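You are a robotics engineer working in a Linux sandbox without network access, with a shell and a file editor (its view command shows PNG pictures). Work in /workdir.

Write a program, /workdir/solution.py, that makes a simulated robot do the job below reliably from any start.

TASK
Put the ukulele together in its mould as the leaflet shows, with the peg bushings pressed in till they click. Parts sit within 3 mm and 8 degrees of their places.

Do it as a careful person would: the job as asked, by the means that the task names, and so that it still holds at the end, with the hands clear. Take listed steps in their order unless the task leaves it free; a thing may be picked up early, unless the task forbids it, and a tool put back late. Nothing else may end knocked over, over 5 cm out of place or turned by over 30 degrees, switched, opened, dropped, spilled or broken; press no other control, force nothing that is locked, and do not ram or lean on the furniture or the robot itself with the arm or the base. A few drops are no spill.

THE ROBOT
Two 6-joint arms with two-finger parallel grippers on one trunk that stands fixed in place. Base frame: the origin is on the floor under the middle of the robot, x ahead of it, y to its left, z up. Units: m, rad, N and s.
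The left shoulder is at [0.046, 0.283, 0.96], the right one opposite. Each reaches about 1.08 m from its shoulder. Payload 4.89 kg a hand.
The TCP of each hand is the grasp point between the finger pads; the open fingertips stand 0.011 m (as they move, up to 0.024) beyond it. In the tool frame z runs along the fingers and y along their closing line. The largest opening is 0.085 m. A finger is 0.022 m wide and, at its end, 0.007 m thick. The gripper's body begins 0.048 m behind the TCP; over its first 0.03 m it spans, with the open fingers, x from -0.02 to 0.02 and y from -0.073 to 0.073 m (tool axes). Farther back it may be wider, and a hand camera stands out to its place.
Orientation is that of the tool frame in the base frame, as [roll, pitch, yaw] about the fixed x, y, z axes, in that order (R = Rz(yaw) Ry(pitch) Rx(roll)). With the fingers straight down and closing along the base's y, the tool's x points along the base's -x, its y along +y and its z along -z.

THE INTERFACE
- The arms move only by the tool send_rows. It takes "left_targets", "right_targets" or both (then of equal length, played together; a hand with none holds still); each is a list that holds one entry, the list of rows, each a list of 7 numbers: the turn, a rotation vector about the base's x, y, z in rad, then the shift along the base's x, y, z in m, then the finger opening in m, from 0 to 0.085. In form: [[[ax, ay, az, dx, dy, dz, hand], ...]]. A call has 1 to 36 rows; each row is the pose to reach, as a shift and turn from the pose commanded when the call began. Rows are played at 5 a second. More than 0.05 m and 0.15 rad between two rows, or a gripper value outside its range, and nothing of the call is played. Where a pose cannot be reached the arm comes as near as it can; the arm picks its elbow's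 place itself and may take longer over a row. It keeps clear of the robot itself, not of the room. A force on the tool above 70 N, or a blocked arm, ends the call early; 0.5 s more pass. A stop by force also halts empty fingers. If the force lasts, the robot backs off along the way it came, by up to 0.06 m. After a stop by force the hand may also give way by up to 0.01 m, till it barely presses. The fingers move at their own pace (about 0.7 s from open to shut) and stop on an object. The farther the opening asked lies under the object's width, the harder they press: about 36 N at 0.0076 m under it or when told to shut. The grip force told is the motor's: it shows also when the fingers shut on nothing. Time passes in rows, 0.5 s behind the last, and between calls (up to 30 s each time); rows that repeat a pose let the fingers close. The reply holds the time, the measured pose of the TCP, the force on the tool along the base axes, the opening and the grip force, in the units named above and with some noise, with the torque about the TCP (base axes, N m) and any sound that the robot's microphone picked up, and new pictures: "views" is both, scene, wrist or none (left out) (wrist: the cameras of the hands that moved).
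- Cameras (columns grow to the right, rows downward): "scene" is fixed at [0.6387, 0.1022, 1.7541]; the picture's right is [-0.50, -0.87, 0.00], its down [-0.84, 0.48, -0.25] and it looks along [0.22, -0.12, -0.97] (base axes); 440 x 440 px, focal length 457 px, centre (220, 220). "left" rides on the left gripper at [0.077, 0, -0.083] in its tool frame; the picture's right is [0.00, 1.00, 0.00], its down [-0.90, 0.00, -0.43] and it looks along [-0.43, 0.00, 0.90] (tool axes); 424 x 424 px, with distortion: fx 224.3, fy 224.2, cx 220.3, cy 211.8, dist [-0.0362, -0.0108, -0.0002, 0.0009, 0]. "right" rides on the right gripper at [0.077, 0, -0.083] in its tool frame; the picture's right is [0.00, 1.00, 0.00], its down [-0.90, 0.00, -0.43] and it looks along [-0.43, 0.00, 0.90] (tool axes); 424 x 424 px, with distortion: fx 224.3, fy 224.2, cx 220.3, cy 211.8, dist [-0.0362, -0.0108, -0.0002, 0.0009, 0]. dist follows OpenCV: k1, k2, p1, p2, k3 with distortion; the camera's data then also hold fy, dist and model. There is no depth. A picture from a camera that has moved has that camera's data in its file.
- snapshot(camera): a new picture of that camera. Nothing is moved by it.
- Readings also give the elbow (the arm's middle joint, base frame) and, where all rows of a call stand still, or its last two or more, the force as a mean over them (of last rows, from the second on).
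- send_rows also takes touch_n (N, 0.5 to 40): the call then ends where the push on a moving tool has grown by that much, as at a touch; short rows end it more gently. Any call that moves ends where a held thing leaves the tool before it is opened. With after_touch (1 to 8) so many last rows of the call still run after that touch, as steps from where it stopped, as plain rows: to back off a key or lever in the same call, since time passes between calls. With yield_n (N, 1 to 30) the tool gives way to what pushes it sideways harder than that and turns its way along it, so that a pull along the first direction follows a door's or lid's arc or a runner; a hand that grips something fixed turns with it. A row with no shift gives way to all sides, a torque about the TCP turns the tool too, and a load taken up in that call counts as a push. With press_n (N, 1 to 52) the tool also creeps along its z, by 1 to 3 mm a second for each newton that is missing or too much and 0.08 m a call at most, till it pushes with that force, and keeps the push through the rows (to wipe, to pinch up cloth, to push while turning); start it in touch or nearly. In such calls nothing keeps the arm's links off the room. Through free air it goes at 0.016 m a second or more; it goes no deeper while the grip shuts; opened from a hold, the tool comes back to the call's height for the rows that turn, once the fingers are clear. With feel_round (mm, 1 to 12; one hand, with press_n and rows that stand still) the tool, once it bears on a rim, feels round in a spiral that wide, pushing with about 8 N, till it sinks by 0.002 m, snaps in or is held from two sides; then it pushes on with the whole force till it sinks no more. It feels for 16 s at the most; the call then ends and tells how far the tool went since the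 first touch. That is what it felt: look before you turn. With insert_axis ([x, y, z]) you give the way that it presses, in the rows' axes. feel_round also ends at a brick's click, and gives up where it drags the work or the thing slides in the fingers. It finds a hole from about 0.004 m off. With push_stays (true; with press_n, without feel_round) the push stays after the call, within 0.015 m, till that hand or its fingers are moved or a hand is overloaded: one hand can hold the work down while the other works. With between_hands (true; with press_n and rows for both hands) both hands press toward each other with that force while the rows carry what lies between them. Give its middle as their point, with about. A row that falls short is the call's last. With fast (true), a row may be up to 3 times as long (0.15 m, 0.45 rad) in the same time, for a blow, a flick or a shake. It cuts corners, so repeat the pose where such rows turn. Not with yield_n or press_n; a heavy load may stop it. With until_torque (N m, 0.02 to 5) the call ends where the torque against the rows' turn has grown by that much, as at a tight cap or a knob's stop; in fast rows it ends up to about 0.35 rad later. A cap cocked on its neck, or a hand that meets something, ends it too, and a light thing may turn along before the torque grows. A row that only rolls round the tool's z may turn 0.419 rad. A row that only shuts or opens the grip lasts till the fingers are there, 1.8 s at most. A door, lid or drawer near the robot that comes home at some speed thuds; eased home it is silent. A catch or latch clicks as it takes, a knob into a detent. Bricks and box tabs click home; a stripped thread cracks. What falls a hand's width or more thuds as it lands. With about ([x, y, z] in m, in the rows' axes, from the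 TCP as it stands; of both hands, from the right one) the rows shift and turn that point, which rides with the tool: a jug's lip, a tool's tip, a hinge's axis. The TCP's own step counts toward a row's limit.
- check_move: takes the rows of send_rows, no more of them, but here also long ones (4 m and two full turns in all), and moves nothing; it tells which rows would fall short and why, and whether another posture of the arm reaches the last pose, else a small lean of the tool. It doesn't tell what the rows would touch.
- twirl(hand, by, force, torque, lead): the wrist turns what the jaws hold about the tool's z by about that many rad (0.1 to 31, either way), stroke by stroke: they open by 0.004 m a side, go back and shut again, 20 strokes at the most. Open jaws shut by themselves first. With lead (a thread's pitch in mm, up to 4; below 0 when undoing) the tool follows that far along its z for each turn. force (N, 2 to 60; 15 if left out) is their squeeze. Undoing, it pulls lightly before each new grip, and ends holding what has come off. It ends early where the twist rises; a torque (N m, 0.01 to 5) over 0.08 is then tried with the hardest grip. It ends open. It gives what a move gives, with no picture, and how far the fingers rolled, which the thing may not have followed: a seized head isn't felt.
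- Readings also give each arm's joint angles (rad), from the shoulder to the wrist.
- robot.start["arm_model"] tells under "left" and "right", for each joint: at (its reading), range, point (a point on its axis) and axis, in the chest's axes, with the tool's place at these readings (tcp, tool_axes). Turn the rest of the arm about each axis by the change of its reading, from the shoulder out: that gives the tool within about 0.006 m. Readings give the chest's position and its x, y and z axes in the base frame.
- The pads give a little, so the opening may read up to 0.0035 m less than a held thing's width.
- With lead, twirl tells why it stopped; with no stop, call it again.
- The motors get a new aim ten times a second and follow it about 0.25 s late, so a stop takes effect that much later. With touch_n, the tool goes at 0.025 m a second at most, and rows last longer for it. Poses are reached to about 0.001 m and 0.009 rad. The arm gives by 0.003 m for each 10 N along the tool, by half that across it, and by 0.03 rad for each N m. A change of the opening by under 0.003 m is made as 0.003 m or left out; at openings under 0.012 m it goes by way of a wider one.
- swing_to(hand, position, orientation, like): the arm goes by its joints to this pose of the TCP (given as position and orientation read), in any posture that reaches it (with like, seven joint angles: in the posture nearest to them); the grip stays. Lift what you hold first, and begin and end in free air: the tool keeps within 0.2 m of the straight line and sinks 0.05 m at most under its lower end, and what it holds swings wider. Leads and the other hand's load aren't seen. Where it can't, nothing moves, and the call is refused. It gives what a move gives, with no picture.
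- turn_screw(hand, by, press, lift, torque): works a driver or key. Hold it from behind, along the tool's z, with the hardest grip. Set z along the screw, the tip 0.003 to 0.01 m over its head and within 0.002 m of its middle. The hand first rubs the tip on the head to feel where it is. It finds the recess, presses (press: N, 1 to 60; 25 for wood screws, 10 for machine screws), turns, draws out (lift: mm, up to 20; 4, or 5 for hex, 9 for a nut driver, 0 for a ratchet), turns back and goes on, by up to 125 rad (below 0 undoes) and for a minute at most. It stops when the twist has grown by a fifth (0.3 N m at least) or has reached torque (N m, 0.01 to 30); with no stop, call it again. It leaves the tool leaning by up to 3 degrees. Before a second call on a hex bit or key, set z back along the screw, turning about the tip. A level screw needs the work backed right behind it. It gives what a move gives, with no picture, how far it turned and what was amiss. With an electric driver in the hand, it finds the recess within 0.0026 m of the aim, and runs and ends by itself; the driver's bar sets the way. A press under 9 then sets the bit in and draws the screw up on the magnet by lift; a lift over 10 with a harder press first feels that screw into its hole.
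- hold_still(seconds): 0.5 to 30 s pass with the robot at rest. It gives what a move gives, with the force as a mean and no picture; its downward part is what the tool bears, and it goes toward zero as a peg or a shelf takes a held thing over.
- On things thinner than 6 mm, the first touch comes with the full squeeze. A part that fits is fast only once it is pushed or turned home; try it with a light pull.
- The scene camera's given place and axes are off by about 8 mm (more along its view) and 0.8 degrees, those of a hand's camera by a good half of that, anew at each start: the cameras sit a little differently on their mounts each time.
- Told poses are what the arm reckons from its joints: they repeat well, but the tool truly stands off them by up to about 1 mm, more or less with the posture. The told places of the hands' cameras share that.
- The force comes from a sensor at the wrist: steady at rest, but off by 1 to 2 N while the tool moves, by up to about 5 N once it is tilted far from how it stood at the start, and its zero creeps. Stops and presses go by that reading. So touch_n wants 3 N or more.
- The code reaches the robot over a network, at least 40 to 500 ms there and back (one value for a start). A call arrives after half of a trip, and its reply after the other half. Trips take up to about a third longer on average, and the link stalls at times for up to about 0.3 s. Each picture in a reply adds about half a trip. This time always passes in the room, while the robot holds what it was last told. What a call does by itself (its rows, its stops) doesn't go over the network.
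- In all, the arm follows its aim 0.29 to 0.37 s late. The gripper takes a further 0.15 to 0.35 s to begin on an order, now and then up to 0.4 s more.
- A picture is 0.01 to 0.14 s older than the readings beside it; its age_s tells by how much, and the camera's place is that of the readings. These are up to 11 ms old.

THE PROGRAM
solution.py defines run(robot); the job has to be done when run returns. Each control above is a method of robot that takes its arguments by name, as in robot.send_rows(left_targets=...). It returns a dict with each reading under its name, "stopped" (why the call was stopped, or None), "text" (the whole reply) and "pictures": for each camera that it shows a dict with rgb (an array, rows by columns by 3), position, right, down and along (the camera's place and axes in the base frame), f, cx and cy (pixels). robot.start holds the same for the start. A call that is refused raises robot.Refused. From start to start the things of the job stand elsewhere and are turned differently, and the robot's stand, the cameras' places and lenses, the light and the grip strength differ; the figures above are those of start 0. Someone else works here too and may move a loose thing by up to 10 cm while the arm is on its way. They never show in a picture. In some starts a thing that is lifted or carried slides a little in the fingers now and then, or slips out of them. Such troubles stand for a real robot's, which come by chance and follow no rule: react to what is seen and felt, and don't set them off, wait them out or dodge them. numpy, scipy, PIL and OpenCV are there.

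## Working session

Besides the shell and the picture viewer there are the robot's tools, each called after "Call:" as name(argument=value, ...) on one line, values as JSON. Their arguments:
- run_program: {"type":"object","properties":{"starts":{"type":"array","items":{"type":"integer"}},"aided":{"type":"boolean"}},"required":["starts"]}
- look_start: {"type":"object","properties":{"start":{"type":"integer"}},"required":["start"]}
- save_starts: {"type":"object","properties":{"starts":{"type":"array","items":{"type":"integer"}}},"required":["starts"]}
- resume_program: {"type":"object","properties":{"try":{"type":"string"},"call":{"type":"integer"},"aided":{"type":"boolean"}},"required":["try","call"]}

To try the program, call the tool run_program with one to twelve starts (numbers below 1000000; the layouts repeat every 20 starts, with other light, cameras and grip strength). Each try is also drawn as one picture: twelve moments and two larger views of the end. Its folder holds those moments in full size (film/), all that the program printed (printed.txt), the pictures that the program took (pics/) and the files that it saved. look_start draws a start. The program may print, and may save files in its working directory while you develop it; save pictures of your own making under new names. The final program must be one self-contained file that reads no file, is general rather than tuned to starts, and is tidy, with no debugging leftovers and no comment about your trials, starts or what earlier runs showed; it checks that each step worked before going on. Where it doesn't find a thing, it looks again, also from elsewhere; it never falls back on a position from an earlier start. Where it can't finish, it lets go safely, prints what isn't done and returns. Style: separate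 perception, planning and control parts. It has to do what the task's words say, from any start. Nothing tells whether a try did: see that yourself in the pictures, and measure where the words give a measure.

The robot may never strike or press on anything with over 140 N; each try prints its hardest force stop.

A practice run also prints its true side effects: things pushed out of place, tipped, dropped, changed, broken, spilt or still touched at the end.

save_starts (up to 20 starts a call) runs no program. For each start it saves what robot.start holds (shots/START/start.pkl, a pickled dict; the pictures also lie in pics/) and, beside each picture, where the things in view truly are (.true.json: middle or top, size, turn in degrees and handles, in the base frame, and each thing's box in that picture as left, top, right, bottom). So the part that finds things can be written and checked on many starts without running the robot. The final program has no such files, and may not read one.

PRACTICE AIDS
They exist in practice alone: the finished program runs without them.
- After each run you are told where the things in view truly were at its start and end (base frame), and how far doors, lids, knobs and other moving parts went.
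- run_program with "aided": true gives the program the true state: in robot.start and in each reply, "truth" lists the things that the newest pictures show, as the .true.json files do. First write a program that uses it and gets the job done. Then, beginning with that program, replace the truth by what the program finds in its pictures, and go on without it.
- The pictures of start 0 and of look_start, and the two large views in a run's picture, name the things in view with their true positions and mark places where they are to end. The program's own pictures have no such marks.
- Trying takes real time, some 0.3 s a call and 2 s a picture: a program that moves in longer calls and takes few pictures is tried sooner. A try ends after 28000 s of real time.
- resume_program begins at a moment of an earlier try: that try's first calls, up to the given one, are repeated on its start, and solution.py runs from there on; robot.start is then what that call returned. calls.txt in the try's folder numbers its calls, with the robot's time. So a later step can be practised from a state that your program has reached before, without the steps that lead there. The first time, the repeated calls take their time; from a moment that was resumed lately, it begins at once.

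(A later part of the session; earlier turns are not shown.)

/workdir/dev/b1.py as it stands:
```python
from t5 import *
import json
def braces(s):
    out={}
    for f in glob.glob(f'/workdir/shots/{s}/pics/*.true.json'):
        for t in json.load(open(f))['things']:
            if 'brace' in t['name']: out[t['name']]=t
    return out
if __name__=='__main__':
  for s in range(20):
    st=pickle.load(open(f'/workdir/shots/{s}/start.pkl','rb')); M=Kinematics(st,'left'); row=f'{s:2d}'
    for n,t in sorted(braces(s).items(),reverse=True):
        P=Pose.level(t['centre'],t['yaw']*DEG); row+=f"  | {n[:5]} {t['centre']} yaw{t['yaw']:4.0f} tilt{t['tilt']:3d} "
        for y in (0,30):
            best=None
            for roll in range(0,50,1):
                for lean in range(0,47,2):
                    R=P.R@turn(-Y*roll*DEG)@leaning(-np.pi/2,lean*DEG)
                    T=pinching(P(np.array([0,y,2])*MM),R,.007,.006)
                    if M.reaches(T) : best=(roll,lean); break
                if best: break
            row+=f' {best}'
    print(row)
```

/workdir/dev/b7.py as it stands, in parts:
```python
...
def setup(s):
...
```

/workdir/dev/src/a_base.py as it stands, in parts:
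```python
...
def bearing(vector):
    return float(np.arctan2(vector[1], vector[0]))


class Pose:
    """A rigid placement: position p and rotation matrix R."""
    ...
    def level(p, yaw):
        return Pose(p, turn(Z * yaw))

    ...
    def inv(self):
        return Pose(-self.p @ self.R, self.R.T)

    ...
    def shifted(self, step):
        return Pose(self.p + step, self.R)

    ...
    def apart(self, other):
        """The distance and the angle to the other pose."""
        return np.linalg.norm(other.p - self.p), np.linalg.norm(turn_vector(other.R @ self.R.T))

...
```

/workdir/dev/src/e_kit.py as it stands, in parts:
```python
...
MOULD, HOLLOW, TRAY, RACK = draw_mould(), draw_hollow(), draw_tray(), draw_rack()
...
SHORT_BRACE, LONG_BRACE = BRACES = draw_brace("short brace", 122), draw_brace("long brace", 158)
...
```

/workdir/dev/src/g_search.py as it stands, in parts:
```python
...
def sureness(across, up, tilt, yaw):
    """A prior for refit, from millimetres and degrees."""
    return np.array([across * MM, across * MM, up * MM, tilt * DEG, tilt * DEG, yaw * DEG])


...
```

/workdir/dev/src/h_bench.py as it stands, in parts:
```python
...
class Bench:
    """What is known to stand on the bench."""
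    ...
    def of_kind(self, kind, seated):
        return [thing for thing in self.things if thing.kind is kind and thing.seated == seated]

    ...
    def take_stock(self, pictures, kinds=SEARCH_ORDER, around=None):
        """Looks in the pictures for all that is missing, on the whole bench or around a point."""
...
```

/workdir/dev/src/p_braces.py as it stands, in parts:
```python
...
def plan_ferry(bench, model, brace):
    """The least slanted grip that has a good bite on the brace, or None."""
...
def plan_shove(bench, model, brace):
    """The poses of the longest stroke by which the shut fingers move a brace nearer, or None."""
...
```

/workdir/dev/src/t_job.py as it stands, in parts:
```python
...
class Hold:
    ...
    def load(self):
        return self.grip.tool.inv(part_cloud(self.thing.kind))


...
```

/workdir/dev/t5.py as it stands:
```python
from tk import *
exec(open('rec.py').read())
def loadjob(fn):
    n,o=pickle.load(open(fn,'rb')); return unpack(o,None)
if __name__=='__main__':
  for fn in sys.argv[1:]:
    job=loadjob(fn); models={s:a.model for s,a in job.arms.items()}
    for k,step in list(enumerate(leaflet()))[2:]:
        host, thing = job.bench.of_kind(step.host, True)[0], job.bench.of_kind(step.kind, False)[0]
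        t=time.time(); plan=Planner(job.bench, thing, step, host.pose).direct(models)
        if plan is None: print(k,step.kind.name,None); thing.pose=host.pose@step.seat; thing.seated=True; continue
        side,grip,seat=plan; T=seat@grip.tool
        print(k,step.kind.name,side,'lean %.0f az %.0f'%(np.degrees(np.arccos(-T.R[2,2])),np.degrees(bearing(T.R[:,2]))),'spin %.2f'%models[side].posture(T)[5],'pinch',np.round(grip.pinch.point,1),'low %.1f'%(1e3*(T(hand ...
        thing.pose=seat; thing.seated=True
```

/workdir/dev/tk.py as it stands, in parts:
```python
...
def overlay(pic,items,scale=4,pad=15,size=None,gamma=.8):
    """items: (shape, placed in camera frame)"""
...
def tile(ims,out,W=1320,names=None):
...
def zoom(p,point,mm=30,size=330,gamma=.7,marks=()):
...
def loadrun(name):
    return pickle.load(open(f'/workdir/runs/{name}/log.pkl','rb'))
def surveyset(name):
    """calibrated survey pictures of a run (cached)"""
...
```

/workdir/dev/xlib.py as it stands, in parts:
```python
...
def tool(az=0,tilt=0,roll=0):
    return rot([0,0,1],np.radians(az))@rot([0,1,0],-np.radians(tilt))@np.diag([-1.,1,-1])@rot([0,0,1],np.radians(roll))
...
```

```bash
cd /workdir; tail -22 runs/036_start39/trace.txt | cut -c1-170; echo; tail -8 runs/036_start34/trace.txt | cut -c1-250; tail -5 runs/036_start27/trace.txt | cut -c1-250; cd dev; python b1.py | cut -c1-170; cat tk.py
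```

```text
   relocate [ 0.4   0.22  0.32  7.13  1.53 -2.22] sd [0.08 0.14 0.14 2.86 6.21 1.65] m0.93 n298
   look_for [1073.96  103.12  751.69] ['long brace [1073.8  103.   752.1] yaw-188.8 up[-0.    0.08  1.  ]']
   relocate [ 0.17 -0.43  0.49  2.86  3.1  -1.29] sd [0.07 0.24 0.14 3.08 6.41 1.47] m0.91 n319
   look_for [1073.75  103.01  752.09] ['long brace [1073.6  103.1  752. ] yaw-188.8 up[-0.    0.08  1.  ]']
   relocate [-0.04 -0.05  0.38  3.43  3.41 -0.84] sd [0.07 0.2  0.13 3.11 6.42 1.51] m0.91 n318
   look_for [1073.6  103.1  752. ] ['long brace [1073.7  103.1  752.3] yaw-188.8 up[-0.    0.08  1.  ]']
   look_for [1073.7   103.11  752.28] ['long brace [1073.9  103.   751.7] yaw-188.8 up[-0.    0.08  1.  ]']
   relocate [ 0.07 -0.22  0.27  4.57  4.71 -1.21] sd [0.07 0.24 0.14 3.2  6.28 1.52] m0.91 n318
   look_for [1073.85  102.98  751.66] ['long brace [1073.7  103.   752.2] yaw-188.8 up[-0.01  0.08  1.  ]']
   relocate [ 0.12 -0.03 -0.14  1.05  3.84 -0.45] sd [0.07 0.21 0.14 3.1  6.37 1.49] m0.91 n321
  shove long brace [1073.6  103.   752.1] yaw-188.8 up[-0.01  0.08  1.  ] lean43 az-15 [-34.79   4.89   0.89] call 125
   feel 3.0 asked -12.0 went [ -0.6   0.1 -11.5] False F [ 0.7  0.5 -0.9] w 0.0
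   look_for [1038.56  107.54  752.09] ['long brace [1094.9  110.7  743.6] yaw-164.8 up[-1.  0.  0.]']
   relocate [ 0.26 -0.08 -0.37  3.21 -0.76 -0.38] sd [0.05 0.14 0.13 2.35 6.39 0.94] m0.88 n313
  shove long brace [1094.6  110.7  743.2] yaw-164.8 up[-1.    0.01  0.  ] lean41 az-15 [-22.89  -7.91   0.63] call 139
   feel 3.0 asked -12.0 went [ -0.3  -0.1 -12. ] False F [ 0.5  0.5 -0.2] w 0.0
   look_for [1072.05  103.2   743.25] ['long brace [1100.6  113.4  743.5] yaw22.0 up[-1. -0. -0.]']
   relocate [-0.38 -0.28 -0.59 -2.18  2.38 -0.03] sd [0.05 0.17 0.13 2.32 6.29 0.98] m0.85 n292
  shove long brace [1100.4  113.   743. ] yaw22.0 up[-1.   -0.01 -0.01] lean39 az-15 [-22.63 -10.76   0.57] call 153
   feel 3.0 asked -12.0 went [  0.   -0.1 -11.8] False F [0.7 0.2 0. ] w 0.0
   look_for [1083.65  108.23  742.96] ['long brace [1125.3  140.3  743.5] yaw-118.6 up[-1. -0.  0.]']
TROUBLE the long brace is not in

   look_for [1008.32  207.56  743.03] ['short brace [1006.   206.3  742.9] yaw-179.0 up[-1.  0.  0.]']
   relocate [-0.08  0.03 -0.21 -0.2   1.69  0.03] sd [0.04 0.14 0.16 4.38 6.78 0.98] m0.83 n319
  shove short brace [1006.1  206.2  742.7] yaw-179.0 up[-1.  0.  0.] lean15 az-15 [ 0.03 47.77 -0.23] call 37
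   feel 3.0 asked -12.0 went [ -0.2  -0.2 -11. ] True F [-0.2 -0.1  1.2] w 0.0
   look_for [1005.84  253.68  742.66] ['short brace [1006.5  244.8  743. ] yaw-179.1 up[-1. -0.  0.]']
   relocate [ 0.18  0.04 -0.36 -2.96  1.38 -0.31] sd [0.04 0.14 0.17 3.97 6.85 0.96] m0.83 n312
  shove short brace [1006.3  244.8  742.7] yaw-179.1 up[-1. -0. -0.] lean15 az-15 [-0.02 27.88 -0.11] call 50
   feel 3.0 asked -12.0 went [  0.   -0.1 -11.6] False F [ 0.  -0.4 -0.2] w 0.0
missing []
STEP 0 short brace call 19 t 35.3
   relocate [ 0.04  0.59 -0.39 -7.44  0.7   0.07] sd [0.09 0.24 0.18 4.7  6.53 2.26] m0.82 n260
  shove short brace [1071.   104.9  750.9] yaw-189.0 up[-0.    0.08  1.  ] lean43 az-15 [-33.72   4.94   0.89] call 24
   feel 3.0 asked -12.0 went [ -0.1  -0.5 -11.8] False F [ 0.1 -1.8 -2.4] w 0.0
 0  | short [1.025, 0.117, 0.754] yaw   1 tilt  0  (16, 30) (14, 32)  | long  [1.074, 0.113, 0.754] yaw   5 tilt  0  (34, 22) (29, 24)
 1  | short [1.021, 0.163, 0.753] yaw  -9 tilt  7  (17, 6) (17, 0)  | long  [1.06, 0.087, 0.754] yaw   0 tilt  0  (32, 24) (29, 20)
 2  | short [1.008, 0.144, 0.746] yaw  -3 tilt  0  (12, 24) (11, 22)  | long  [1.072, 0.089, 0.754] yaw   8 tilt  0  (35, 26) (29, 26)
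 3  | short [1.012, 0.141, 0.746] yaw   1 tilt  0  (11, 30) (9, 36)  | long  [1.062, 0.135, 0.754] yaw   4 tilt  0  (27, 22) (24, 20)
 4  | short [1.009, 0.115, 0.746] yaw  -3 tilt  0  (14, 24) (13, 20)  | long  [1.065, 0.115, 0.754] yaw   0 tilt  0  (31, 20) (28, 22)
 5  | short [1.012, 0.125, 0.746] yaw  -3 tilt  0  (14, 24) (13, 20)  | long  [1.062, 0.136, 0.754] yaw  -1 tilt  0  (28, 20) (26, 18)
 6  | short [1.007, 0.163, 0.746] yaw  -7 tilt  0  (13, 10) (12, 14)  | long  [1.068, 0.146, 0.754] yaw   1 tilt  0  (29, 20) (27, 16)
 7  | short [1.011, 0.162, 0.746] yaw   5 tilt  0  (6, 40) (4, 44)  | long  [1.074, 0.122, 0.751] yaw  -9 tilt  4  (37, 6) (35, 10)
 8  | short [1.019, 0.175, 0.746] yaw -16 tilt  0  (16, 0) (17, 0)  | long  [1.071, 0.112, 0.754] yaw   9 tilt  0  (30, 30) (25, 30)
 9  | short [1.029, 0.115, 0.754] yaw   0 tilt  0  (18, 28) (16, 30)  | long  [1.074, 0.12, 0.754] yaw   1 tilt  0  (34, 20) (31, 18)
10  | short [1.006, 0.14, 0.746] yaw   5 tilt  0  (5, 44) (3, 44)  | long  [1.059, 0.092, 0.754] yaw   2 tilt  0  (30, 26) (27, 22)
11  | short [1.023, 0.144, 0.753] yaw  -6 tilt  7  (18, 10) (17, 10)  | long  [1.08, 0.134, 0.746] yaw  -1 tilt  0  (37, 14) (34, 12)
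12  | short [1.022, 0.141, 0.753] yaw  -6 tilt  7  (18, 10) (17, 10)  | long  [1.08, 0.168, 0.746] yaw  16 tilt  0  (25, 36) (19, 36)
13  | short [1.018, 0.142, 0.753] yaw  -8 tilt  7  (17, 10) (16, 16)  | long  [1.059, 0.129, 0.754] yaw  -6 tilt  0  (30, 8) (28, 12)
14  | short [1.009, 0.115, 0.743] yaw   2 tilt 90  (10, 40) (8, 42)  | long  [1.072, 0.14, 0.754] yaw  -4 tilt  0  (33, 12) (31, 12)
15  | short [1.006, 0.116, 0.746] yaw   0 tilt  0  (11, 32) (9, 38)  | long  [1.063, 0.099, 0.754] yaw   2 tilt  0  (31, 26) (28, 20)
16  | short [1.026, 0.117, 0.754] yaw   3 tilt  0  (15, 34) (13, 32)  | long  [1.064, 0.103, 0.754] yaw  -9 tilt  0  (35, 8) (33, 10)
17  | short [1.001, 0.086, 0.746] yaw   0 tilt  0  (11, 36) (9, 36)  | long  [1.061, 0.094, 0.754] yaw  -5 tilt  0  (33, 20) (31, 16)
18  | short [1.027, 0.117, 0.754] yaw  -3 tilt  0  (19, 22) (18, 18)  | long  [1.069, 0.109, 0.754] yaw   4 tilt  0  (32, 24) (28, 24)
19  | short [1.022, 0.173, 0.752] yaw  -7 tilt  6  (16, 10) (16, 2)  | long  [1.073, 0.103, 0.752] yaw  -9 tilt  5  (39, 6) (37, 8)
# dev toolkit
import sys,os,pickle,glob
for f in sorted(glob.glob('/workdir/dev/src/*.py')): exec(compile(open(f).read(),f,'exec'))
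from PIL import Image,ImageDraw
np.set_printoptions(suppress=True,linewidth=200,precision=2)
def told(pic):
    u,_,v=np.linalg.svd(np.array([pic['right'],pic['down'],pic['along']]).T); return Pose(pic['position'],u@v)
def overlay(pic,items,scale=4,pad=15,size=None,gamma=.8):
    """items: (shape, placed in camera frame)"""
    A=[]
    for shape,placed in items:
        e=shape(placed.inv.p); e=e.only(pic.shows(pic.pixels(placed(e.point))))
        if len(e.point)==0: continue
        at,n=pic.normals(e,placed); off,w=pic.find_edges(at,n,e.tint,1.5); A.append((at,(abs(off)<.8)&(w>.2)))
    at=np.concatenate([a for a,_ in A]) if A else np.array([[0,0],[423,423.]]); ok=np.concatenate([a for _,a in A]) if A else np.zeros(2,bool)
    lo=np.maximum(at.min(0)-pad,0).astype(int); hi=np.minimum(at.max(0)+pad,pic.rgb.shape[0]).astype(int)
    if size: scale=size/(hi-lo).max()
    im=Image.fromarray((255*(pic.rgb/255)**gamma).astype(np.uint8)).crop((*lo,*hi)); im=im.resize((int(im.width*scale),int(im.height*scale)),Image.BICUBIC); d=ImageDraw.Draw(im)
    for p,o in zip((at-lo+.5)*scale,ok): d.ellipse([p[0]-1,p[1]-1,p[0]+1,p[1]+1],fill=(0,255,255) if o else (255,0,255))
    return im
def tile(ims,out,W=1320,names=None):
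    x=y=h=0; pos=[]
    for i in ims:
        if x+i.width>W and x>0: x=0;y+=h;h=0
        pos.append((x,y)); x+=i.width; h=max(h,i.height)
    M=Image.new('RGB',(W,y+h))
    for k,(i,p) in enumerate(zip(ims,pos)):
        M.paste(i,p)
        if names: ImageDraw.Draw(M).text((p[0]+2,p[1]+2),str(names[k]),fill=(255,255,0))
    M.save(f'/workdir/v/{out}.png')
def survey():
    G=pickle.load(open('/workdir/dev/g2.pkl','rb')); P={}
    for s,fn in {'0':'004_start0','21':'010_start21','0b':'005_start0'}.items():
        for e in pickle.load(open(f'/workdir/runs/{fn}/log.pkl','rb')):
            m=CAMERA_MOUNT.nudged(G['mounts'][s.rstrip('b'),e['hand']]); t=told(e['pic'])@CAMERA_MOUNT.inv; n=(s,e['name'])
            if n in G['cams']: t=Pose(*G['cams'][n])@m.inv
            P[s+e['name']]=Picture(e['pic'],t@m,t,e['w'])
    return P,{k:Pose(*v) for k,v in G['poses'].items()}
def zoom(p,point,mm=30,size=330,gamma=.7,marks=()):
    c=p.project(np.array(point,float)); r=mm*MM*p.focal[0]/p.camera.inv(np.array(point,float))[2]; s=size/(2*r)
    M=np.array([[s,0,size/2-s*c[0]],[0,s,size/2-s*c[1]]]); o=cv2.warpAffine(p.rgb,M,(size,size),flags=cv2.INTER_CUBIC)
    im=Image.fromarray((255*(np.clip(o,0,255)/255)**gamma).astype(np.uint8)); d=ImageDraw.Draw(im)
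    for shape,pose in marks:
        e=shape(pose.inv(p.camera.p))
        if len(e.point):
            for u in p.project(pose(e.point))@M[:,:2].T+M[:,2]: d.ellipse([u[0]-.8,u[1]-.8,u[0]+.8,u[1]+.8],fill='cyan')
    return im
def orthoview(p,pose,z,u0,u1,v0,v1,res=.1,step=5,gamma=.6,plane='xy'):
    U,V=np.meshgrid(np.arange(u0,u1,res),np.arange(v0,v1,res)); P=pose(np.stack([U,V,0*U+z] if plane=='xy' else [U,0*U+z,-V] if plane=='xz' else [0*U+z,U,-V],-1)*MM)
    o=cv2.remap(p.rgb,p.project(P).astype(np.float32),None,cv2.INTER_CUBIC)
    im=Image.fromarray((255*(np.clip(o,0,255)/255)**gamma).astype(np.uint8)); d=ImageDraw.Draw(im)
    for u in range(-300,300,step):
        d.text(((u-u0)/res-8,14),str(u),fill='yellow'); d.text((0,(u-v0)/res-5),str(u),fill='yellow')
        for v in range(-100,100,step):
            x,y=(u-u0)/res,(v-v0)/res; d.line([x-2,y,x+2,y],fill='cyan'); d.line([x,y-2,x,y+2],fill='cyan')
    return im
def dimfit(make,D,inst,sig={},psig=(1,1,.1,1,1,1),spans=(3,2,1.5,1.5),hide=True):
    """inst: [(pose,[pictures])]; fits dims and poses by nearest model point"""
    keys=list(D); n=len(keys); v=np.zeros(n+6*len(inst)); s=np.r_[[sig.get(k,2.) for k in keys],np.tile(psig,len(inst))]
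    dd=lambda v:{k:D[k]+v[i] for i,k in enumerate(keys)}; po=lambda v,i:inst[i][0].nudged(v[n+6*i:n+6*i+6]*MM)
    def model(S,v,i,p):
        pl=p.camera.inv@po(v,i); e=S(pl.inv.p); return e,*p.normals(e,pl)
    for span in spans:
        S=make(type('g',(),dd(v))); obs=[]
        for i,(_,ps) in enumerate(inst):
            for p in ps:
                if hide: p.clear[:]=1; p.hide(p.tool,hand_pieces(p.opening))
                e,at,nm=model(S,v,i,p); ok=p.shows(at)
                if ok.any(): off,w=p.find_edges(at[ok],nm[ok],e.tint[ok],span); obs.append((i,p,at[ok],nm[ok],off,w))
        def res(v,only=None):
            S=make(type('g',(),dd(v))); out=[]
            for i,p,at,nm,off,w in obs:
                if only is not None and i!=only: out.append(0*off); continue
                e,a2,n2=model(S,v,i,p); j=(((at[:,None]-a2)**2).sum(2)+20*(1-nm@n2.T)).argmin(1); out.append(np.sum((a2[j]-at)*unit(n2[j]+nm),1))
            return np.concatenate(out)
        J=np.array([np.clip(res(v+np.eye(len(v))[k]*.1,None if k<n else (k-n)//6)/.1,-4,4) for k in range(len(v))]).T; R=np.concatenate([o[4] for o in obs]); W=np.concatenate([o[5] for o in obs]); dv=0*v
        for j in range(6):
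            r=R-J@dv; t=W/(1+(r/((1 if j<2 else .35)*span))**2)**2/.4**2; H=J.T@(J*t[:,None])+np.diag(s**-2.); dv=np.linalg.solve(H,J.T@(t*R)-v/s**2)
        v+=dv
    sd=np.sqrt(np.diag(np.linalg.inv(H))); print(' '.join(f'{k}={x:.2f}({e:.2f})' for (k,x),e in zip(dd(v).items(),sd)),'match',np.mean((abs(r)<.8)&(W>.2)).round(2))
    return make(type('g',(),dd(v))),[po(v,i) for i in range(len(inst))]
def loadrun(name):
    return pickle.load(open(f'/workdir/runs/{name}/log.pkl','rb'))
def surveyset(name):
    """calibrated survey pictures of a run (cached)"""
    start,log=loadrun(name); P={'left':[],'right':[]}; w={s:start[s+'_gripper_width'] for s in P}
    for m,kw,r in log:
        if m=='snapshot':
            s=kw['camera']; tm=Arm(type('r',(),dict(start=start)),s).told_mount; d=r['pictures'][s]; P[s].append(Picture(d,None,told_pose(d)@tm.inv,w[s]))
    fn=f'/workdir/runs/{name}/cal.pkl'
    if not os.path.exists(fn):
        d=start['pictures']['scene']; mould=find_mould(Picture(d,told_pose(d)))[0]; C={}
        for s in P:
            m,mould,fit=calibrate(P[s][:5],mould); C[s]=(m.p,m.R,mould.p,mould.R); print(name,s,fit.values[:6]*1e3,fit.match)
        pickle.dump(C,open(fn,'wb'))
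    C=pickle.load(open(fn,'rb')); mould=Pose(*C['left'][2:])
    for s in P:
        for p in P[s]: p.tool=p.tool.shifted(mould.p-C[s][2]); p.aim(Pose(*C[s][:2]))
    return P['left']+P['right'],mould
```

```bash
cd /workdir/dev; cat > c1.py <<'E'
from tk import *
ims=[]
for s in (21,27,36):
    P,m=surveyset(f'036_start{s}')
    for p in P[:3]+P[5:7][:1]:
        ims.append(zoom(p,(1.045,.125,.75),100,330))
tile(ims,'a')
E
python c1.py
```

```text
036_start21 left [ 2.28 -2.12 -9.43  7.69  2.34  0.72] 0.9676511954992968
036_start21 right [-0.23 -1.04 -8.47  1.85 -8.73 -1.06] 0.9880239520958084
036_start27 left [ -2.87   5.25 -10.64  -5.44  11.81   3.45] 0.9958100558659218
036_start27 right [-0.97  4.19 12.24  1.02 -4.69 12.42] 0.9918032786885246
036_start36 left [-0.27  1.51 -3.46  2.3  -0.96  9.31] 0.9923430321592649
036_start36 right [ 0.17  0.62 -4.01 -5.52  5.17  4.2 ] 0.9921875
```

View /workdir/v/a.png

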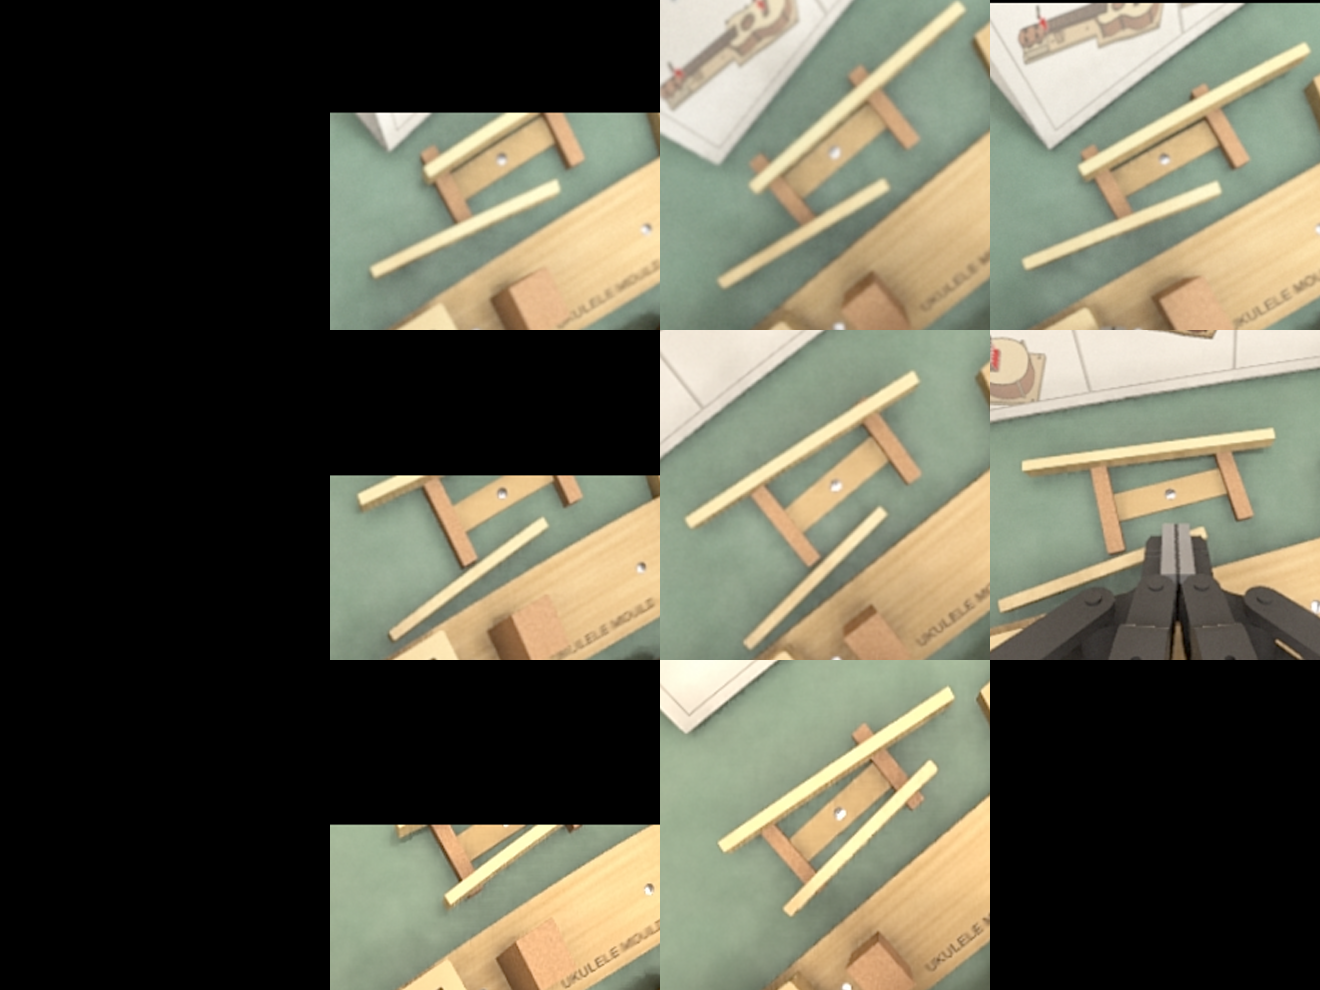

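```bash
cd /workdir/dev; cat > c2.py <<'E'
from tk import *
import time
_refit=refit
def refit(shape,pose,pivot,pictures,prior,spans=(4,2.5,1.5,1.5),start=None):
    o,f=_refit(shape,pose,pivot,pictures,prior,spans,start)
    if LOG and len(spans)>2: print('     ',np.round(o(K.middle)*1e3,1),'%.1f'%np.degrees(bearing(o.R[:,1])),o.R[2].round(2),'m%.2f'%f.match,f.seen)
    return o,f
_search=search
def search(pictures,kind,*a,**k):
    global K,LOG; K=kind; LOG=kind in (RACK,*BRACES); r=_search(pictures,kind,*a,**k)
    if LOG and len(r)>1: print('  ',kind.name,[(round(s,2),tuple(np.round(p(kind.middle)*1e3).astype(int).tolist())) for s,p in r])
    return r
import tk; tk.refit=refit; tk.search=search; LOG=False
for s in sys.argv[1:]:
    P,m=surveyset(f'036_start{s}'); P=P[:5]+[p for p in P if p.tool.p[1]<0.05 and p not in P[:5]][:0]
    b=Bench(m); print(s); b.take_stock(P,[RACK,LONG_BRACE,SHORT_BRACE])
E
python c2.py 21 27 36
```

```text
21
   rack [(0.52, (1047, 117, 743)), (0.34, (1057, 119, 743)), (0.33, (703, -103, 743)), (0.3, (1061, 155, 743)), (0.3, (725, -105, 743))]
      [1048.2  115.8  743.5] -180.0 [ 0. -0.  1.] m0.44 355
   long brace [(0.69, (1061, 89, 753)), (0.5, (1023, 179, 753)), (0.49, (1039, 149, 745)), (0.48, (1051, 85, 751)), (0.47, (1021, 149, 745))]
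      [1064.    89.3  745.7] 90.8 [ 0. -0.  1.] m0.45 381
      [1025.7  181.6  745.6] -98.0 [0. 0. 1.] m0.53 533
      [1038.2  146.2  745.4] 95.6 [ 0. -0.  1.] m0.14 541
      [1053.8   83.6  743. ] -79.7 [-1. -0.  0.] m0.15 482
      [1020.9  146.5  745.6] -97.9 [-0. -0.  1.] m0.54 549
      [1064.    89.3  745.7] 90.8 [ 0. -0.  1.] m0.44 381
      [1064.    89.3  745.7] 90.8 [ 0. -0.  1.] m0.44 381
      [1064.    89.3  745.7] 90.8 [ 0. -0.  1.] m0.45 381
      [1065.    90.4  743. ] 90.3 [-1. -0.  0.] m0.39 390
      [1065.    90.4  743. ] 90.3 [-1. -0.  0.] m0.39 390
   short brace [(0.55, (1021, 161, 753)), (0.51, (1063, 69, 749)), (0.5, (1061, 109, 753)), (0.49, (985, 15, 749)), (0.47, (1077, 155, 745))]
      [1022.4  164.1  757.6] -99.2 [0. 0. 1.] m0.62 145
      [1064.6   66.2  745.6] -89.0 [-0. -0.  1.] m0.43 301
      [1063.7  107.4  745.7] 90.4 [0. 0. 1.] m0.38 367
      [983.7  14.7 757.3] 175.9 [-0. -0.  1.] m1.00 5
      [1077.3  155.2  752. ] -179.1 [-0.    0.11  0.99] m0.10 327
      [1021.2  164.1  757.6] -97.6 [-0.  0.  1.] m0.64 154
      [1021.2  164.1  757.6] -97.6 [-0.  0.  1.] m0.63 153
      [1021.2  164.1  757.6] -97.6 [-0.  0.  1.] m0.63 153
      [1019.4  161.2  755.2] 82.4 [-1.  0.  0.] m0.28 232
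      [1019.4  161.2  755.2] 82.4 [-1.  0.  0.] m0.28 232
27
   rack [(0.65, (1047, 115, 744)), (0.34, (1031, 75, 744)), (0.34, (1075, 113, 744)), (0.33, (1051, 157, 744)), (0.33, (1035, 157, 744))]
      [1046.1  115.8  743.5] -180.0 [-0.  0.  1.] m0.63 327
   long brace [(0.68, (1013, 149, 745)), (0.67, (1073, 123, 749)), (0.51, (1009, 179, 745)), (0.49, (1003, 155, 751)), (0.48, (999, 71, 743))]
      [1011.2  145.6  749.3] 94.8 [-0.   -0.06  1.  ] m0.60 544
      [1073.7  123.3  750.4] -98.7 [-0.    0.07  1.  ] m0.86 371
      [1008.5  181.7  745.3] 95.3 [0. 0. 1.] m0.70 511
      [1004.4  151.9  784. ] 1.4 [-0.94 -0.34 -0.  ] m0.13 334
      [1006.5   71.7  754.6] -174.3 [-1.    0.05  0.  ] m0.11 269
      [1011.2  145.6  749.3] 94.8 [-0.   -0.06  1.  ] m0.60 544
      [1011.2  145.6  749.3] 94.8 [-0.   -0.06  1.  ] m0.60 544
      [1011.2  145.6  749.3] 94.8 [-0.   -0.06  1.  ] m0.60 544
      [1012.7  146.8  747.5] -82.0 [-1.    0.05 -0.  ] m0.25 548
      [1012.7  146.8  747.5] -82.0 [-1.    0.05 -0.  ] m0.25 548
   short brace [(0.69, (1009, 165, 745)), (0.49, (983, 15, 751)), (0.49, (935, 15, 751)), (0.48, (1013, 131, 745)), (0.47, (1069, 103, 751))]
      [1010.1  163.8  745.3] 95.3 [0. 0. 1.] m0.85 427
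      [983.6  14.9 755.1] -9.8 [-1.  0. -0.] m0.20 5
      [939.7  15.5 755.1] -171.9 [-1. -0. -0.] m0.17 6
      [1012.8  127.4  749.6] 94.6 [-0.   -0.08  1.  ] m0.51 430
      [1065.6  103.5  764.9] -97.7 [-1. -0. -0.] m0.33 145
      [1010.1  163.8  745.3] 95.3 [0. 0. 1.] m0.85 427
      [1010.1  163.8  745.3] 95.3 [0. 0. 1.] m0.85 427
      [1010.1  163.8  745.3] 95.3 [0. 0. 1.] m0.85 427
      [1010.5  165.   743.1] -81.7 [-1.  0.  0.] m0.26 439
      [1010.6  164.6  743.2] 98.3 [-1.  0.  0.] m0.28 440
36
   rack [(0.6, (1045, 113, 744)), (0.32, (1069, 113, 744)), (0.31, (1045, 133, 744)), (0.31, (709, -107, 744)), (0.29, (643, 297, 744))]
      [1045.7  113.8  743.9] -180.0 [-0.  0.  1.] m0.48 252
   long brace [(0.65, (1063, 103, 752)), (0.49, (999, 159, 744)), (0.48, (1025, 101, 750)), (0.46, (999, 147, 744)), (0.44, (1001, 177, 746))]
      [1066.5  105.7  743.8] 81.4 [-1. -0.  0.] m0.50 380
      [998.1 159.5 786.6] 170.0 [-0.94  0.34 -0.  ] m0.06 315
      [1026.7  100.2  746.1] 92.5 [0. 0. 1.] m0.32 462
      [998.4 145.5 785.9] 3.5 [-0.94 -0.34 -0.  ] m0.12 308
      [1000.4  174.6  757. ] 177.2 [0.   0.14 0.99] m0.08 324
      [1065.5  104.4  746.1] -98.6 [-0. -0.  1.] m0.45 372
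      [1065.5  104.4  746.1] -98.6 [-0. -0.  1.] m0.45 372
      [1065.5  104.4  746.1] -98.6 [-0. -0.  1.] m0.45 372
      [1066.5  105.7  743.8] 81.4 [-1. -0.  0.] m0.50 380
      [1066.5  105.7  743.8] 81.4 [-1. -0.  0.] m0.50 380
   short brace [(0.57, (1023, 115, 754)), (0.54, (1061, 83, 752)), (0.53, (1067, 123, 752)), (0.49, (935, 13, 752)), (0.48, (983, 15, 750))]
      [1026.1  114.   746.1] 92.5 [0. 0. 1.] m0.40 376
      [1062.6   79.7  743.8] -98.5 [-1. -0. -0.] m0.50 306
      [1069.2  123.6  743.7] 81.4 [-1. -0.  0.] m0.47 297
      [939.4  13.5 755.6] -172.0 [-1. -0. -0.] m0.14 7
      [982.2  13.9 757.9] 173.1 [-0.  0.  1.] m0.22 9
      [1026.2  114.   746.1] 92.4 [0. 0. 1.] m0.42 376
      [1026.2  114.   746.1] 92.4 [0. 0. 1.] m0.42 376
      [1026.2  114.   746.1] 92.4 [0. 0. 1.] m0.42 376
      [1027.8  112.4  743.3] 93.6 [-1.  0. -0.] m0.47 390
      [1027.8  112.4  743.3] -86.4 [-1. -0.  0.] m0.47 389
```

```bash
cd /workdir/dev; sed -n 22,68p src/c_edges.py; cat > c3.py <<'E'
from tk import *
ims=[]
for s in (27,21):
    P,m=surveyset(f'036_start{s}')
    pose=Pose.level((1.046,.115,.74),np.pi/2); views=P[2:3]+P[5:6] if s==27 else P[5:7]
    pose,f=refit(RACK.shape,pose,pose,views,sureness(3,.3,.1,3),(4,3,2,1.5)); print(pose.p,f.match)
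    for p in views: ims.append(overlay(p,[(RACK.shape,p.camera.inv@pose)],size=640))
tile(ims,'a')
E
python c3.py
```

```text
                     self.tint[chosen])


# How the inside of an outline differs from its outside, as weights on log red, green, blue.
LIGHTER = np.array([0.35, 0.45, 0.2])
DARKER = -LIGHTER
REDDER = np.array([1.0, -1.0, 0.0])
WARMER = np.array([0.7, 0.0, -0.7])
PALER = 0.6 * (LIGHTER + WARMER)
EITHER = np.zeros(3)


class Outline:
    """A level line through corners (mm), with the inside on its left.

    With a depth it is the top of a wall. Where that wall faces the camera, 'facing' says
    whether its "top" edge, its "foot" or "none" of them is to be matched.
    """

    def __init__(self, corners, z, tint, closed=True, depth=0.0, facing="top", pitch=2.0,
                 margin=0.8):
        corners = np.asarray(corners, float)
        ends = np.roll(corners, -1, 0)
        points, tangents = [], []
        for a, b in list(zip(corners, ends))[:None if closed else -1]:
            length = np.linalg.norm(b - a)
            count = max(1, round((length - 2 * margin) / pitch))
            at = margin + (np.arange(count) + 0.5) / count * (length - 2 * margin)
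            points.append(a + np.outer(at / length, b - a))
            tangents.append(np.tile(unit(b - a), (count, 1)))
        points, tangents = np.concatenate(points), np.concatenate(tangents)
        tangents = np.c_[tangents, np.zeros(len(points))]
        self.edges = Edges(np.c_[points, np.full(len(points), z)] * MM, tangents,
                           np.cross(tangents, Z), np.tile(tint, (len(points), 1)))
        self.depth, self.facing = depth * MM, facing

    def __call__(self, eye):
        e = self.edges
        if self.facing == "top":
            return e
        faces = np.sum((eye - e.point) * e.outward, 1) > 0
        if self.facing == "none":
            return e.only(~faces)
        return Edges(e.point - np.outer(faces, Z * self.depth), e.tangent, e.outward, e.tint)


def ring(x, y, diameter, z, tint, count=14, **wall):
[1.05 0.12 0.74] 0.6706349206349206
[1.05 0.12 0.74] 0.5041666666666667
```

View /workdir/v/a.png

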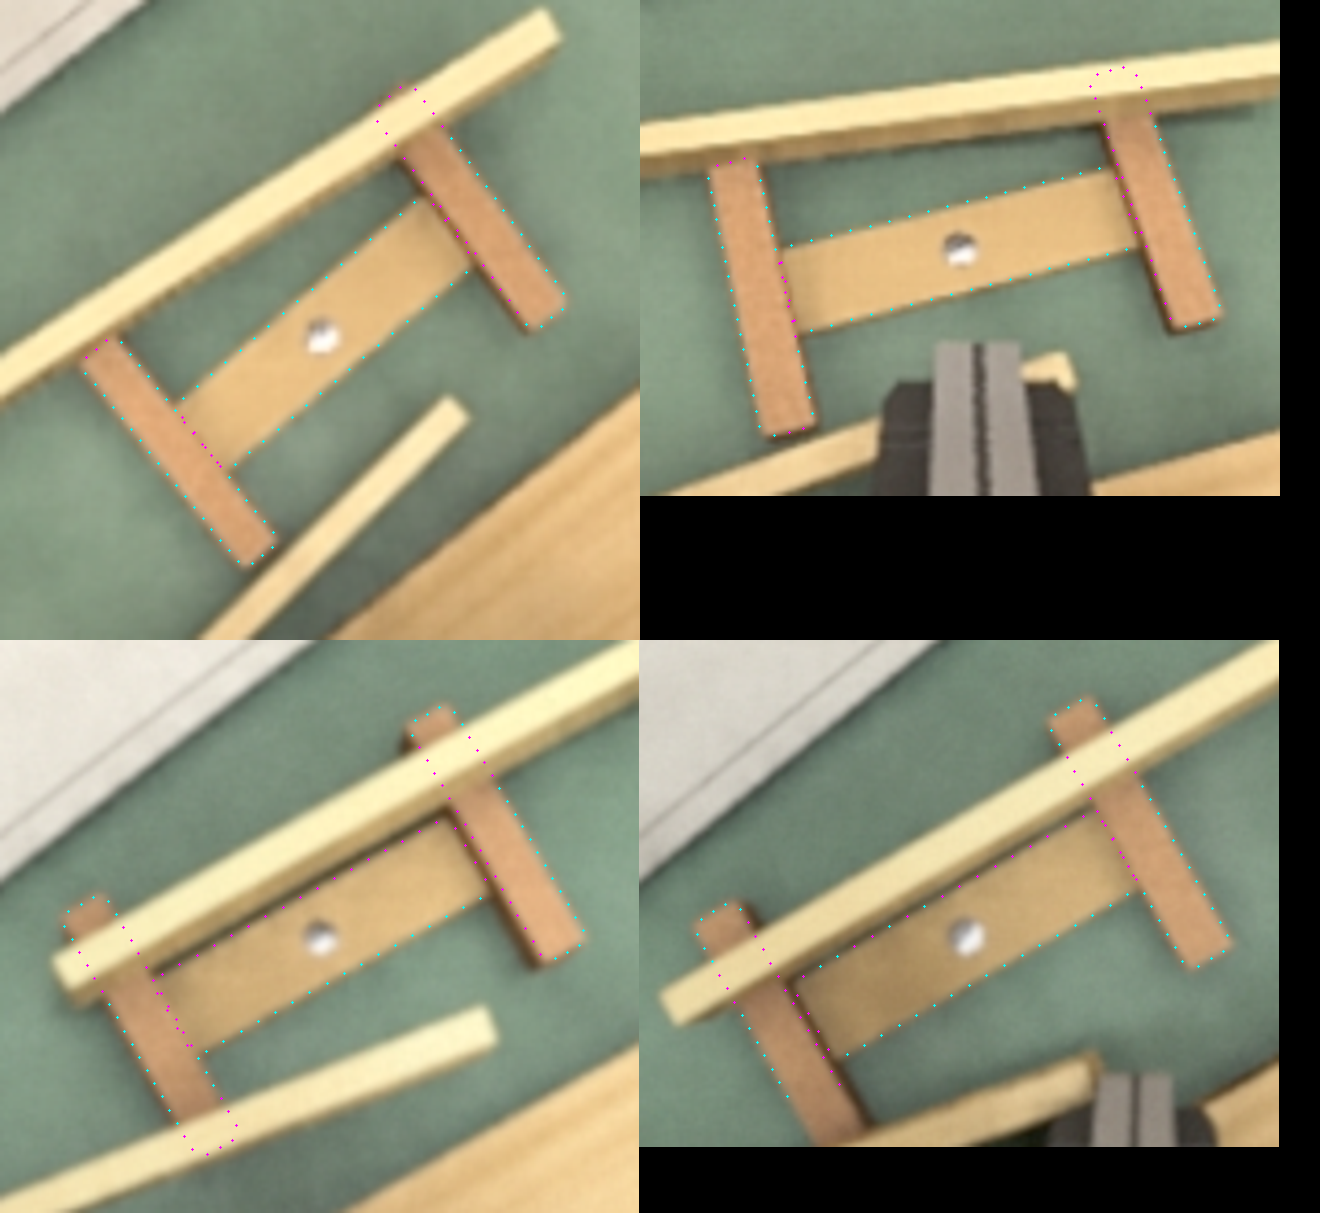

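```bash
cd /workdir/dev; cat > c4.py <<'E'
from b7 import *
b,models=setup(14); th=b.of_kind(SHORT_BRACE,False)[0]
for y in (.2448,.246,.243):
    th.pose=th.pose.shifted(np.array([1.0063,y,.7427])-th.middle)
    S=plan_shove(b,models['left'],th); print(plan_ferry(b,models['left'],th))
    print([(round(a.apart(c)[0]*1e3,1),round(a.apart(c)[1],2)) for a,c in zip(S,S[1:])])
start,log=loadrun('036_start34')
for m,kw,r in log[-3:]:
    print(m,{k:(np.round(v[0][-1],3),len(v[0])) if 'targ' in k else v for k,v in kw.items()},r['stopped'],r['left_position'],r['left_orientation'])
E
python c4.py
```

```text
None
[(np.float64(4.0), np.float64(0.0)), (np.float64(4.0), np.float64(0.0)), (np.float64(4.0), np.float64(0.0)), (np.float64(4.0), np.float64(0.0)), (np.float64(3.8), np.float64(0.02)), (np.float64(4.0), np.float64(0.0)), (np.float64(4.0), np.float64(0.0))]
None
[(np.float64(4.0), np.float64(0.0)), (np.float64(4.0), np.float64(0.0)), (np.float64(4.0), np.float64(0.0)), (np.float64(4.0), np.float64(0.0)), (np.float64(3.8), np.float64(0.02)), (np.float64(4.0), np.float64(0.0)), (np.float64(4.0), np.float64(0.0))]
None
[(np.float64(4.0), np.float64(0.0)), (np.float64(4.0), np.float64(0.0)), (np.float64(4.0), np.float64(0.0)), (np.float64(4.0), np.float64(0.0)), (np.float64(3.8), np.float64(0.02)), (np.float64(4.0), np.float64(0.0)), (np.float64(4.0), np.float64(0.0))]Traceback (most recent call last):
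  File "/workdir/dev/c4.py", line 9, in <module>
    print(m,{k:(np.round(v[0][-1],3),len(v[0])) if 'targ' in k else v for k,v in kw.items()},r['stopped'],r['left_position'],r['left_orientation'])
                                                                                                          ~^^^^^^^^^^^^^^^^^
KeyError: 'left_position'
```

```bash
cd /workdir/dev; cat > c4.py <<'E'
from tk import *
for n in ('036_start34','036_start27'):
  start,log=loadrun(n)
  for m,kw,r in log[-4:]:
    if m!='snapshot': print(m,{k:(np.round(v[0][-1],3).tolist(),len(v[0])) if 'targ' in k else v for k,v in kw.items()},r['stopped'],r['left_position'],r['left_orientation'])
E
python c4.py; tail -3 ../runs/036_start34/calls.txt | cut -c1-300; tail -5 ../runs/036_start34/printed.txt
```

```text
send_rows {'left_targets': ([0.0, -0.001, -0.0, 0.045, -0.072, -0.0, 0.0], 10)} None [0.9881, 0.1894, 0.8139] [3.141, -0.278, -0.26]
send_rows {'left_targets': ([-0.086, 0.041, 0.336, 0.024, 0.022, -0.031, 0.0], 8)} None [0.997, 0.1987, 0.814] [3.116, -0.267, -0.162]
send_rows {'left_targets': ([0.0, 0.0, 0.0, 0.0, 0.0, -0.012, 0.0], 4), 'touch_n': 3.0} None [0.997, 0.1986, 0.8024] [3.116, -0.269, -0.162]
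send_rows {'left_targets': ([-0.0, 0.0, -0.001, 0.074, 0.03, -0.007, 0.0], 11)} None [1.0665, 0.1554, 0.7985] [-3.138, -0.752, -0.26]
send_rows {'left_targets': ([-0.23, 0.062, 0.255, 0.022, -0.002, -0.012, 0.0], 6)} None [1.0704, 0.1571, 0.7984] [3.108, -0.746, -0.217]
send_rows {'left_targets': ([0.0, 0.0, 0.0, 0.0, 0.0, -0.012, 0.0], 4), 'touch_n': 3.0} None [1.0703, 0.1566, 0.7866] [3.108, -0.746, -0.217]
50 158.2 s snapshot
51 161.2 s send_rows
52 163.1 s send_rows
           ~~~~~~~~~~~~^^
Refused: row 1 steps farther than a row can; nothing moved
```

```bash
cd /workdir/dev; cat > c4.py <<'E'
from tk import *
start,log=loadrun('036_start34')
m,kw,r=log[-2]; print(r['text']); print([k for k in r if not k.startswith(('left','right'))])
import collections
C=collections.Counter()
for n in glob.glob('/workdir/runs/03*/log.pkl'):
    for m,kw,r in pickle.load(open(n,'rb'))[1]:
        for k in r:
            if not k.startswith(('left','right','chest')): C[k]+=1
print(C)
E
python c4.py
```

```text
t: 161.2
left_position: [0.997, 0.1987, 0.814]
left_orientation: [3.116, -0.267, -0.162]
left_force: [-0.2, -0.7, -0.1]
left_torque: [0.1, -0.02, 0.06]
left_gripper_width: 0.0
left_gripper_force: 24.5
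left_joint angles: [0.08, 1.267, 0.0, 0.473, 2.005, 1.522, 3.063]
left_elbow: [0.4642, 0.3808, 1.0869]
left hand out of reach, approached as far as the arm can: row 2 (row 2: joint 6 at its end (1 is at the shoulder); short by 0.009 m and 0.14 rad)
right_position: [0.555, -0.3976, 0.983]
right_orientation: [-3.14, -0.171, -0.382]
right_force: [0.0, 0.0, 0.5]
right_torque: [0.0, -0.01, 0.0]
right_gripper_width: 0.0851
right_gripper_force: 0.2
right_joint angles: [-0.215, -0.019, 0.0, 2.068, 2.218, 1.597, -2.978]
right_elbow: [0.053, -0.4111, 1.385]
left joints allow a turn about the tool's z of: [6.109, 0.0]
chest position: [0.0, 0.0, 0.96]
chest axes: [[1.0, 0.0, 0.0], [0.0, 1.0, 0.0001], [0.0, -0.0001, 1.0]]
['stopped', 'text', 't', 'chest position', 'chest axes', 'pictures']
Counter({'stopped': 2082, 'text': 2082, 'pictures': 2082, 't': 1411, 'taken': 671, 'stopped in row 5 (left hand)': 27, 'stopped in row 3 (left hand)': 12, 'stopped in row 4 (left hand)': 2, 'the left forearm leant on something, up to 5 N': 2, 'stopped in row 6 (left hand)': 1, 'stopped in row 5 (right hand)': 1, 'the right tool went since the first touch': 1, 'stopped in row 2 (right hand)': 1, 'stopped in row 8 (right hand)': 1, 'the left tool went since the first touch': 1, 'stopped in row 2 (left hand)': 1})
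```

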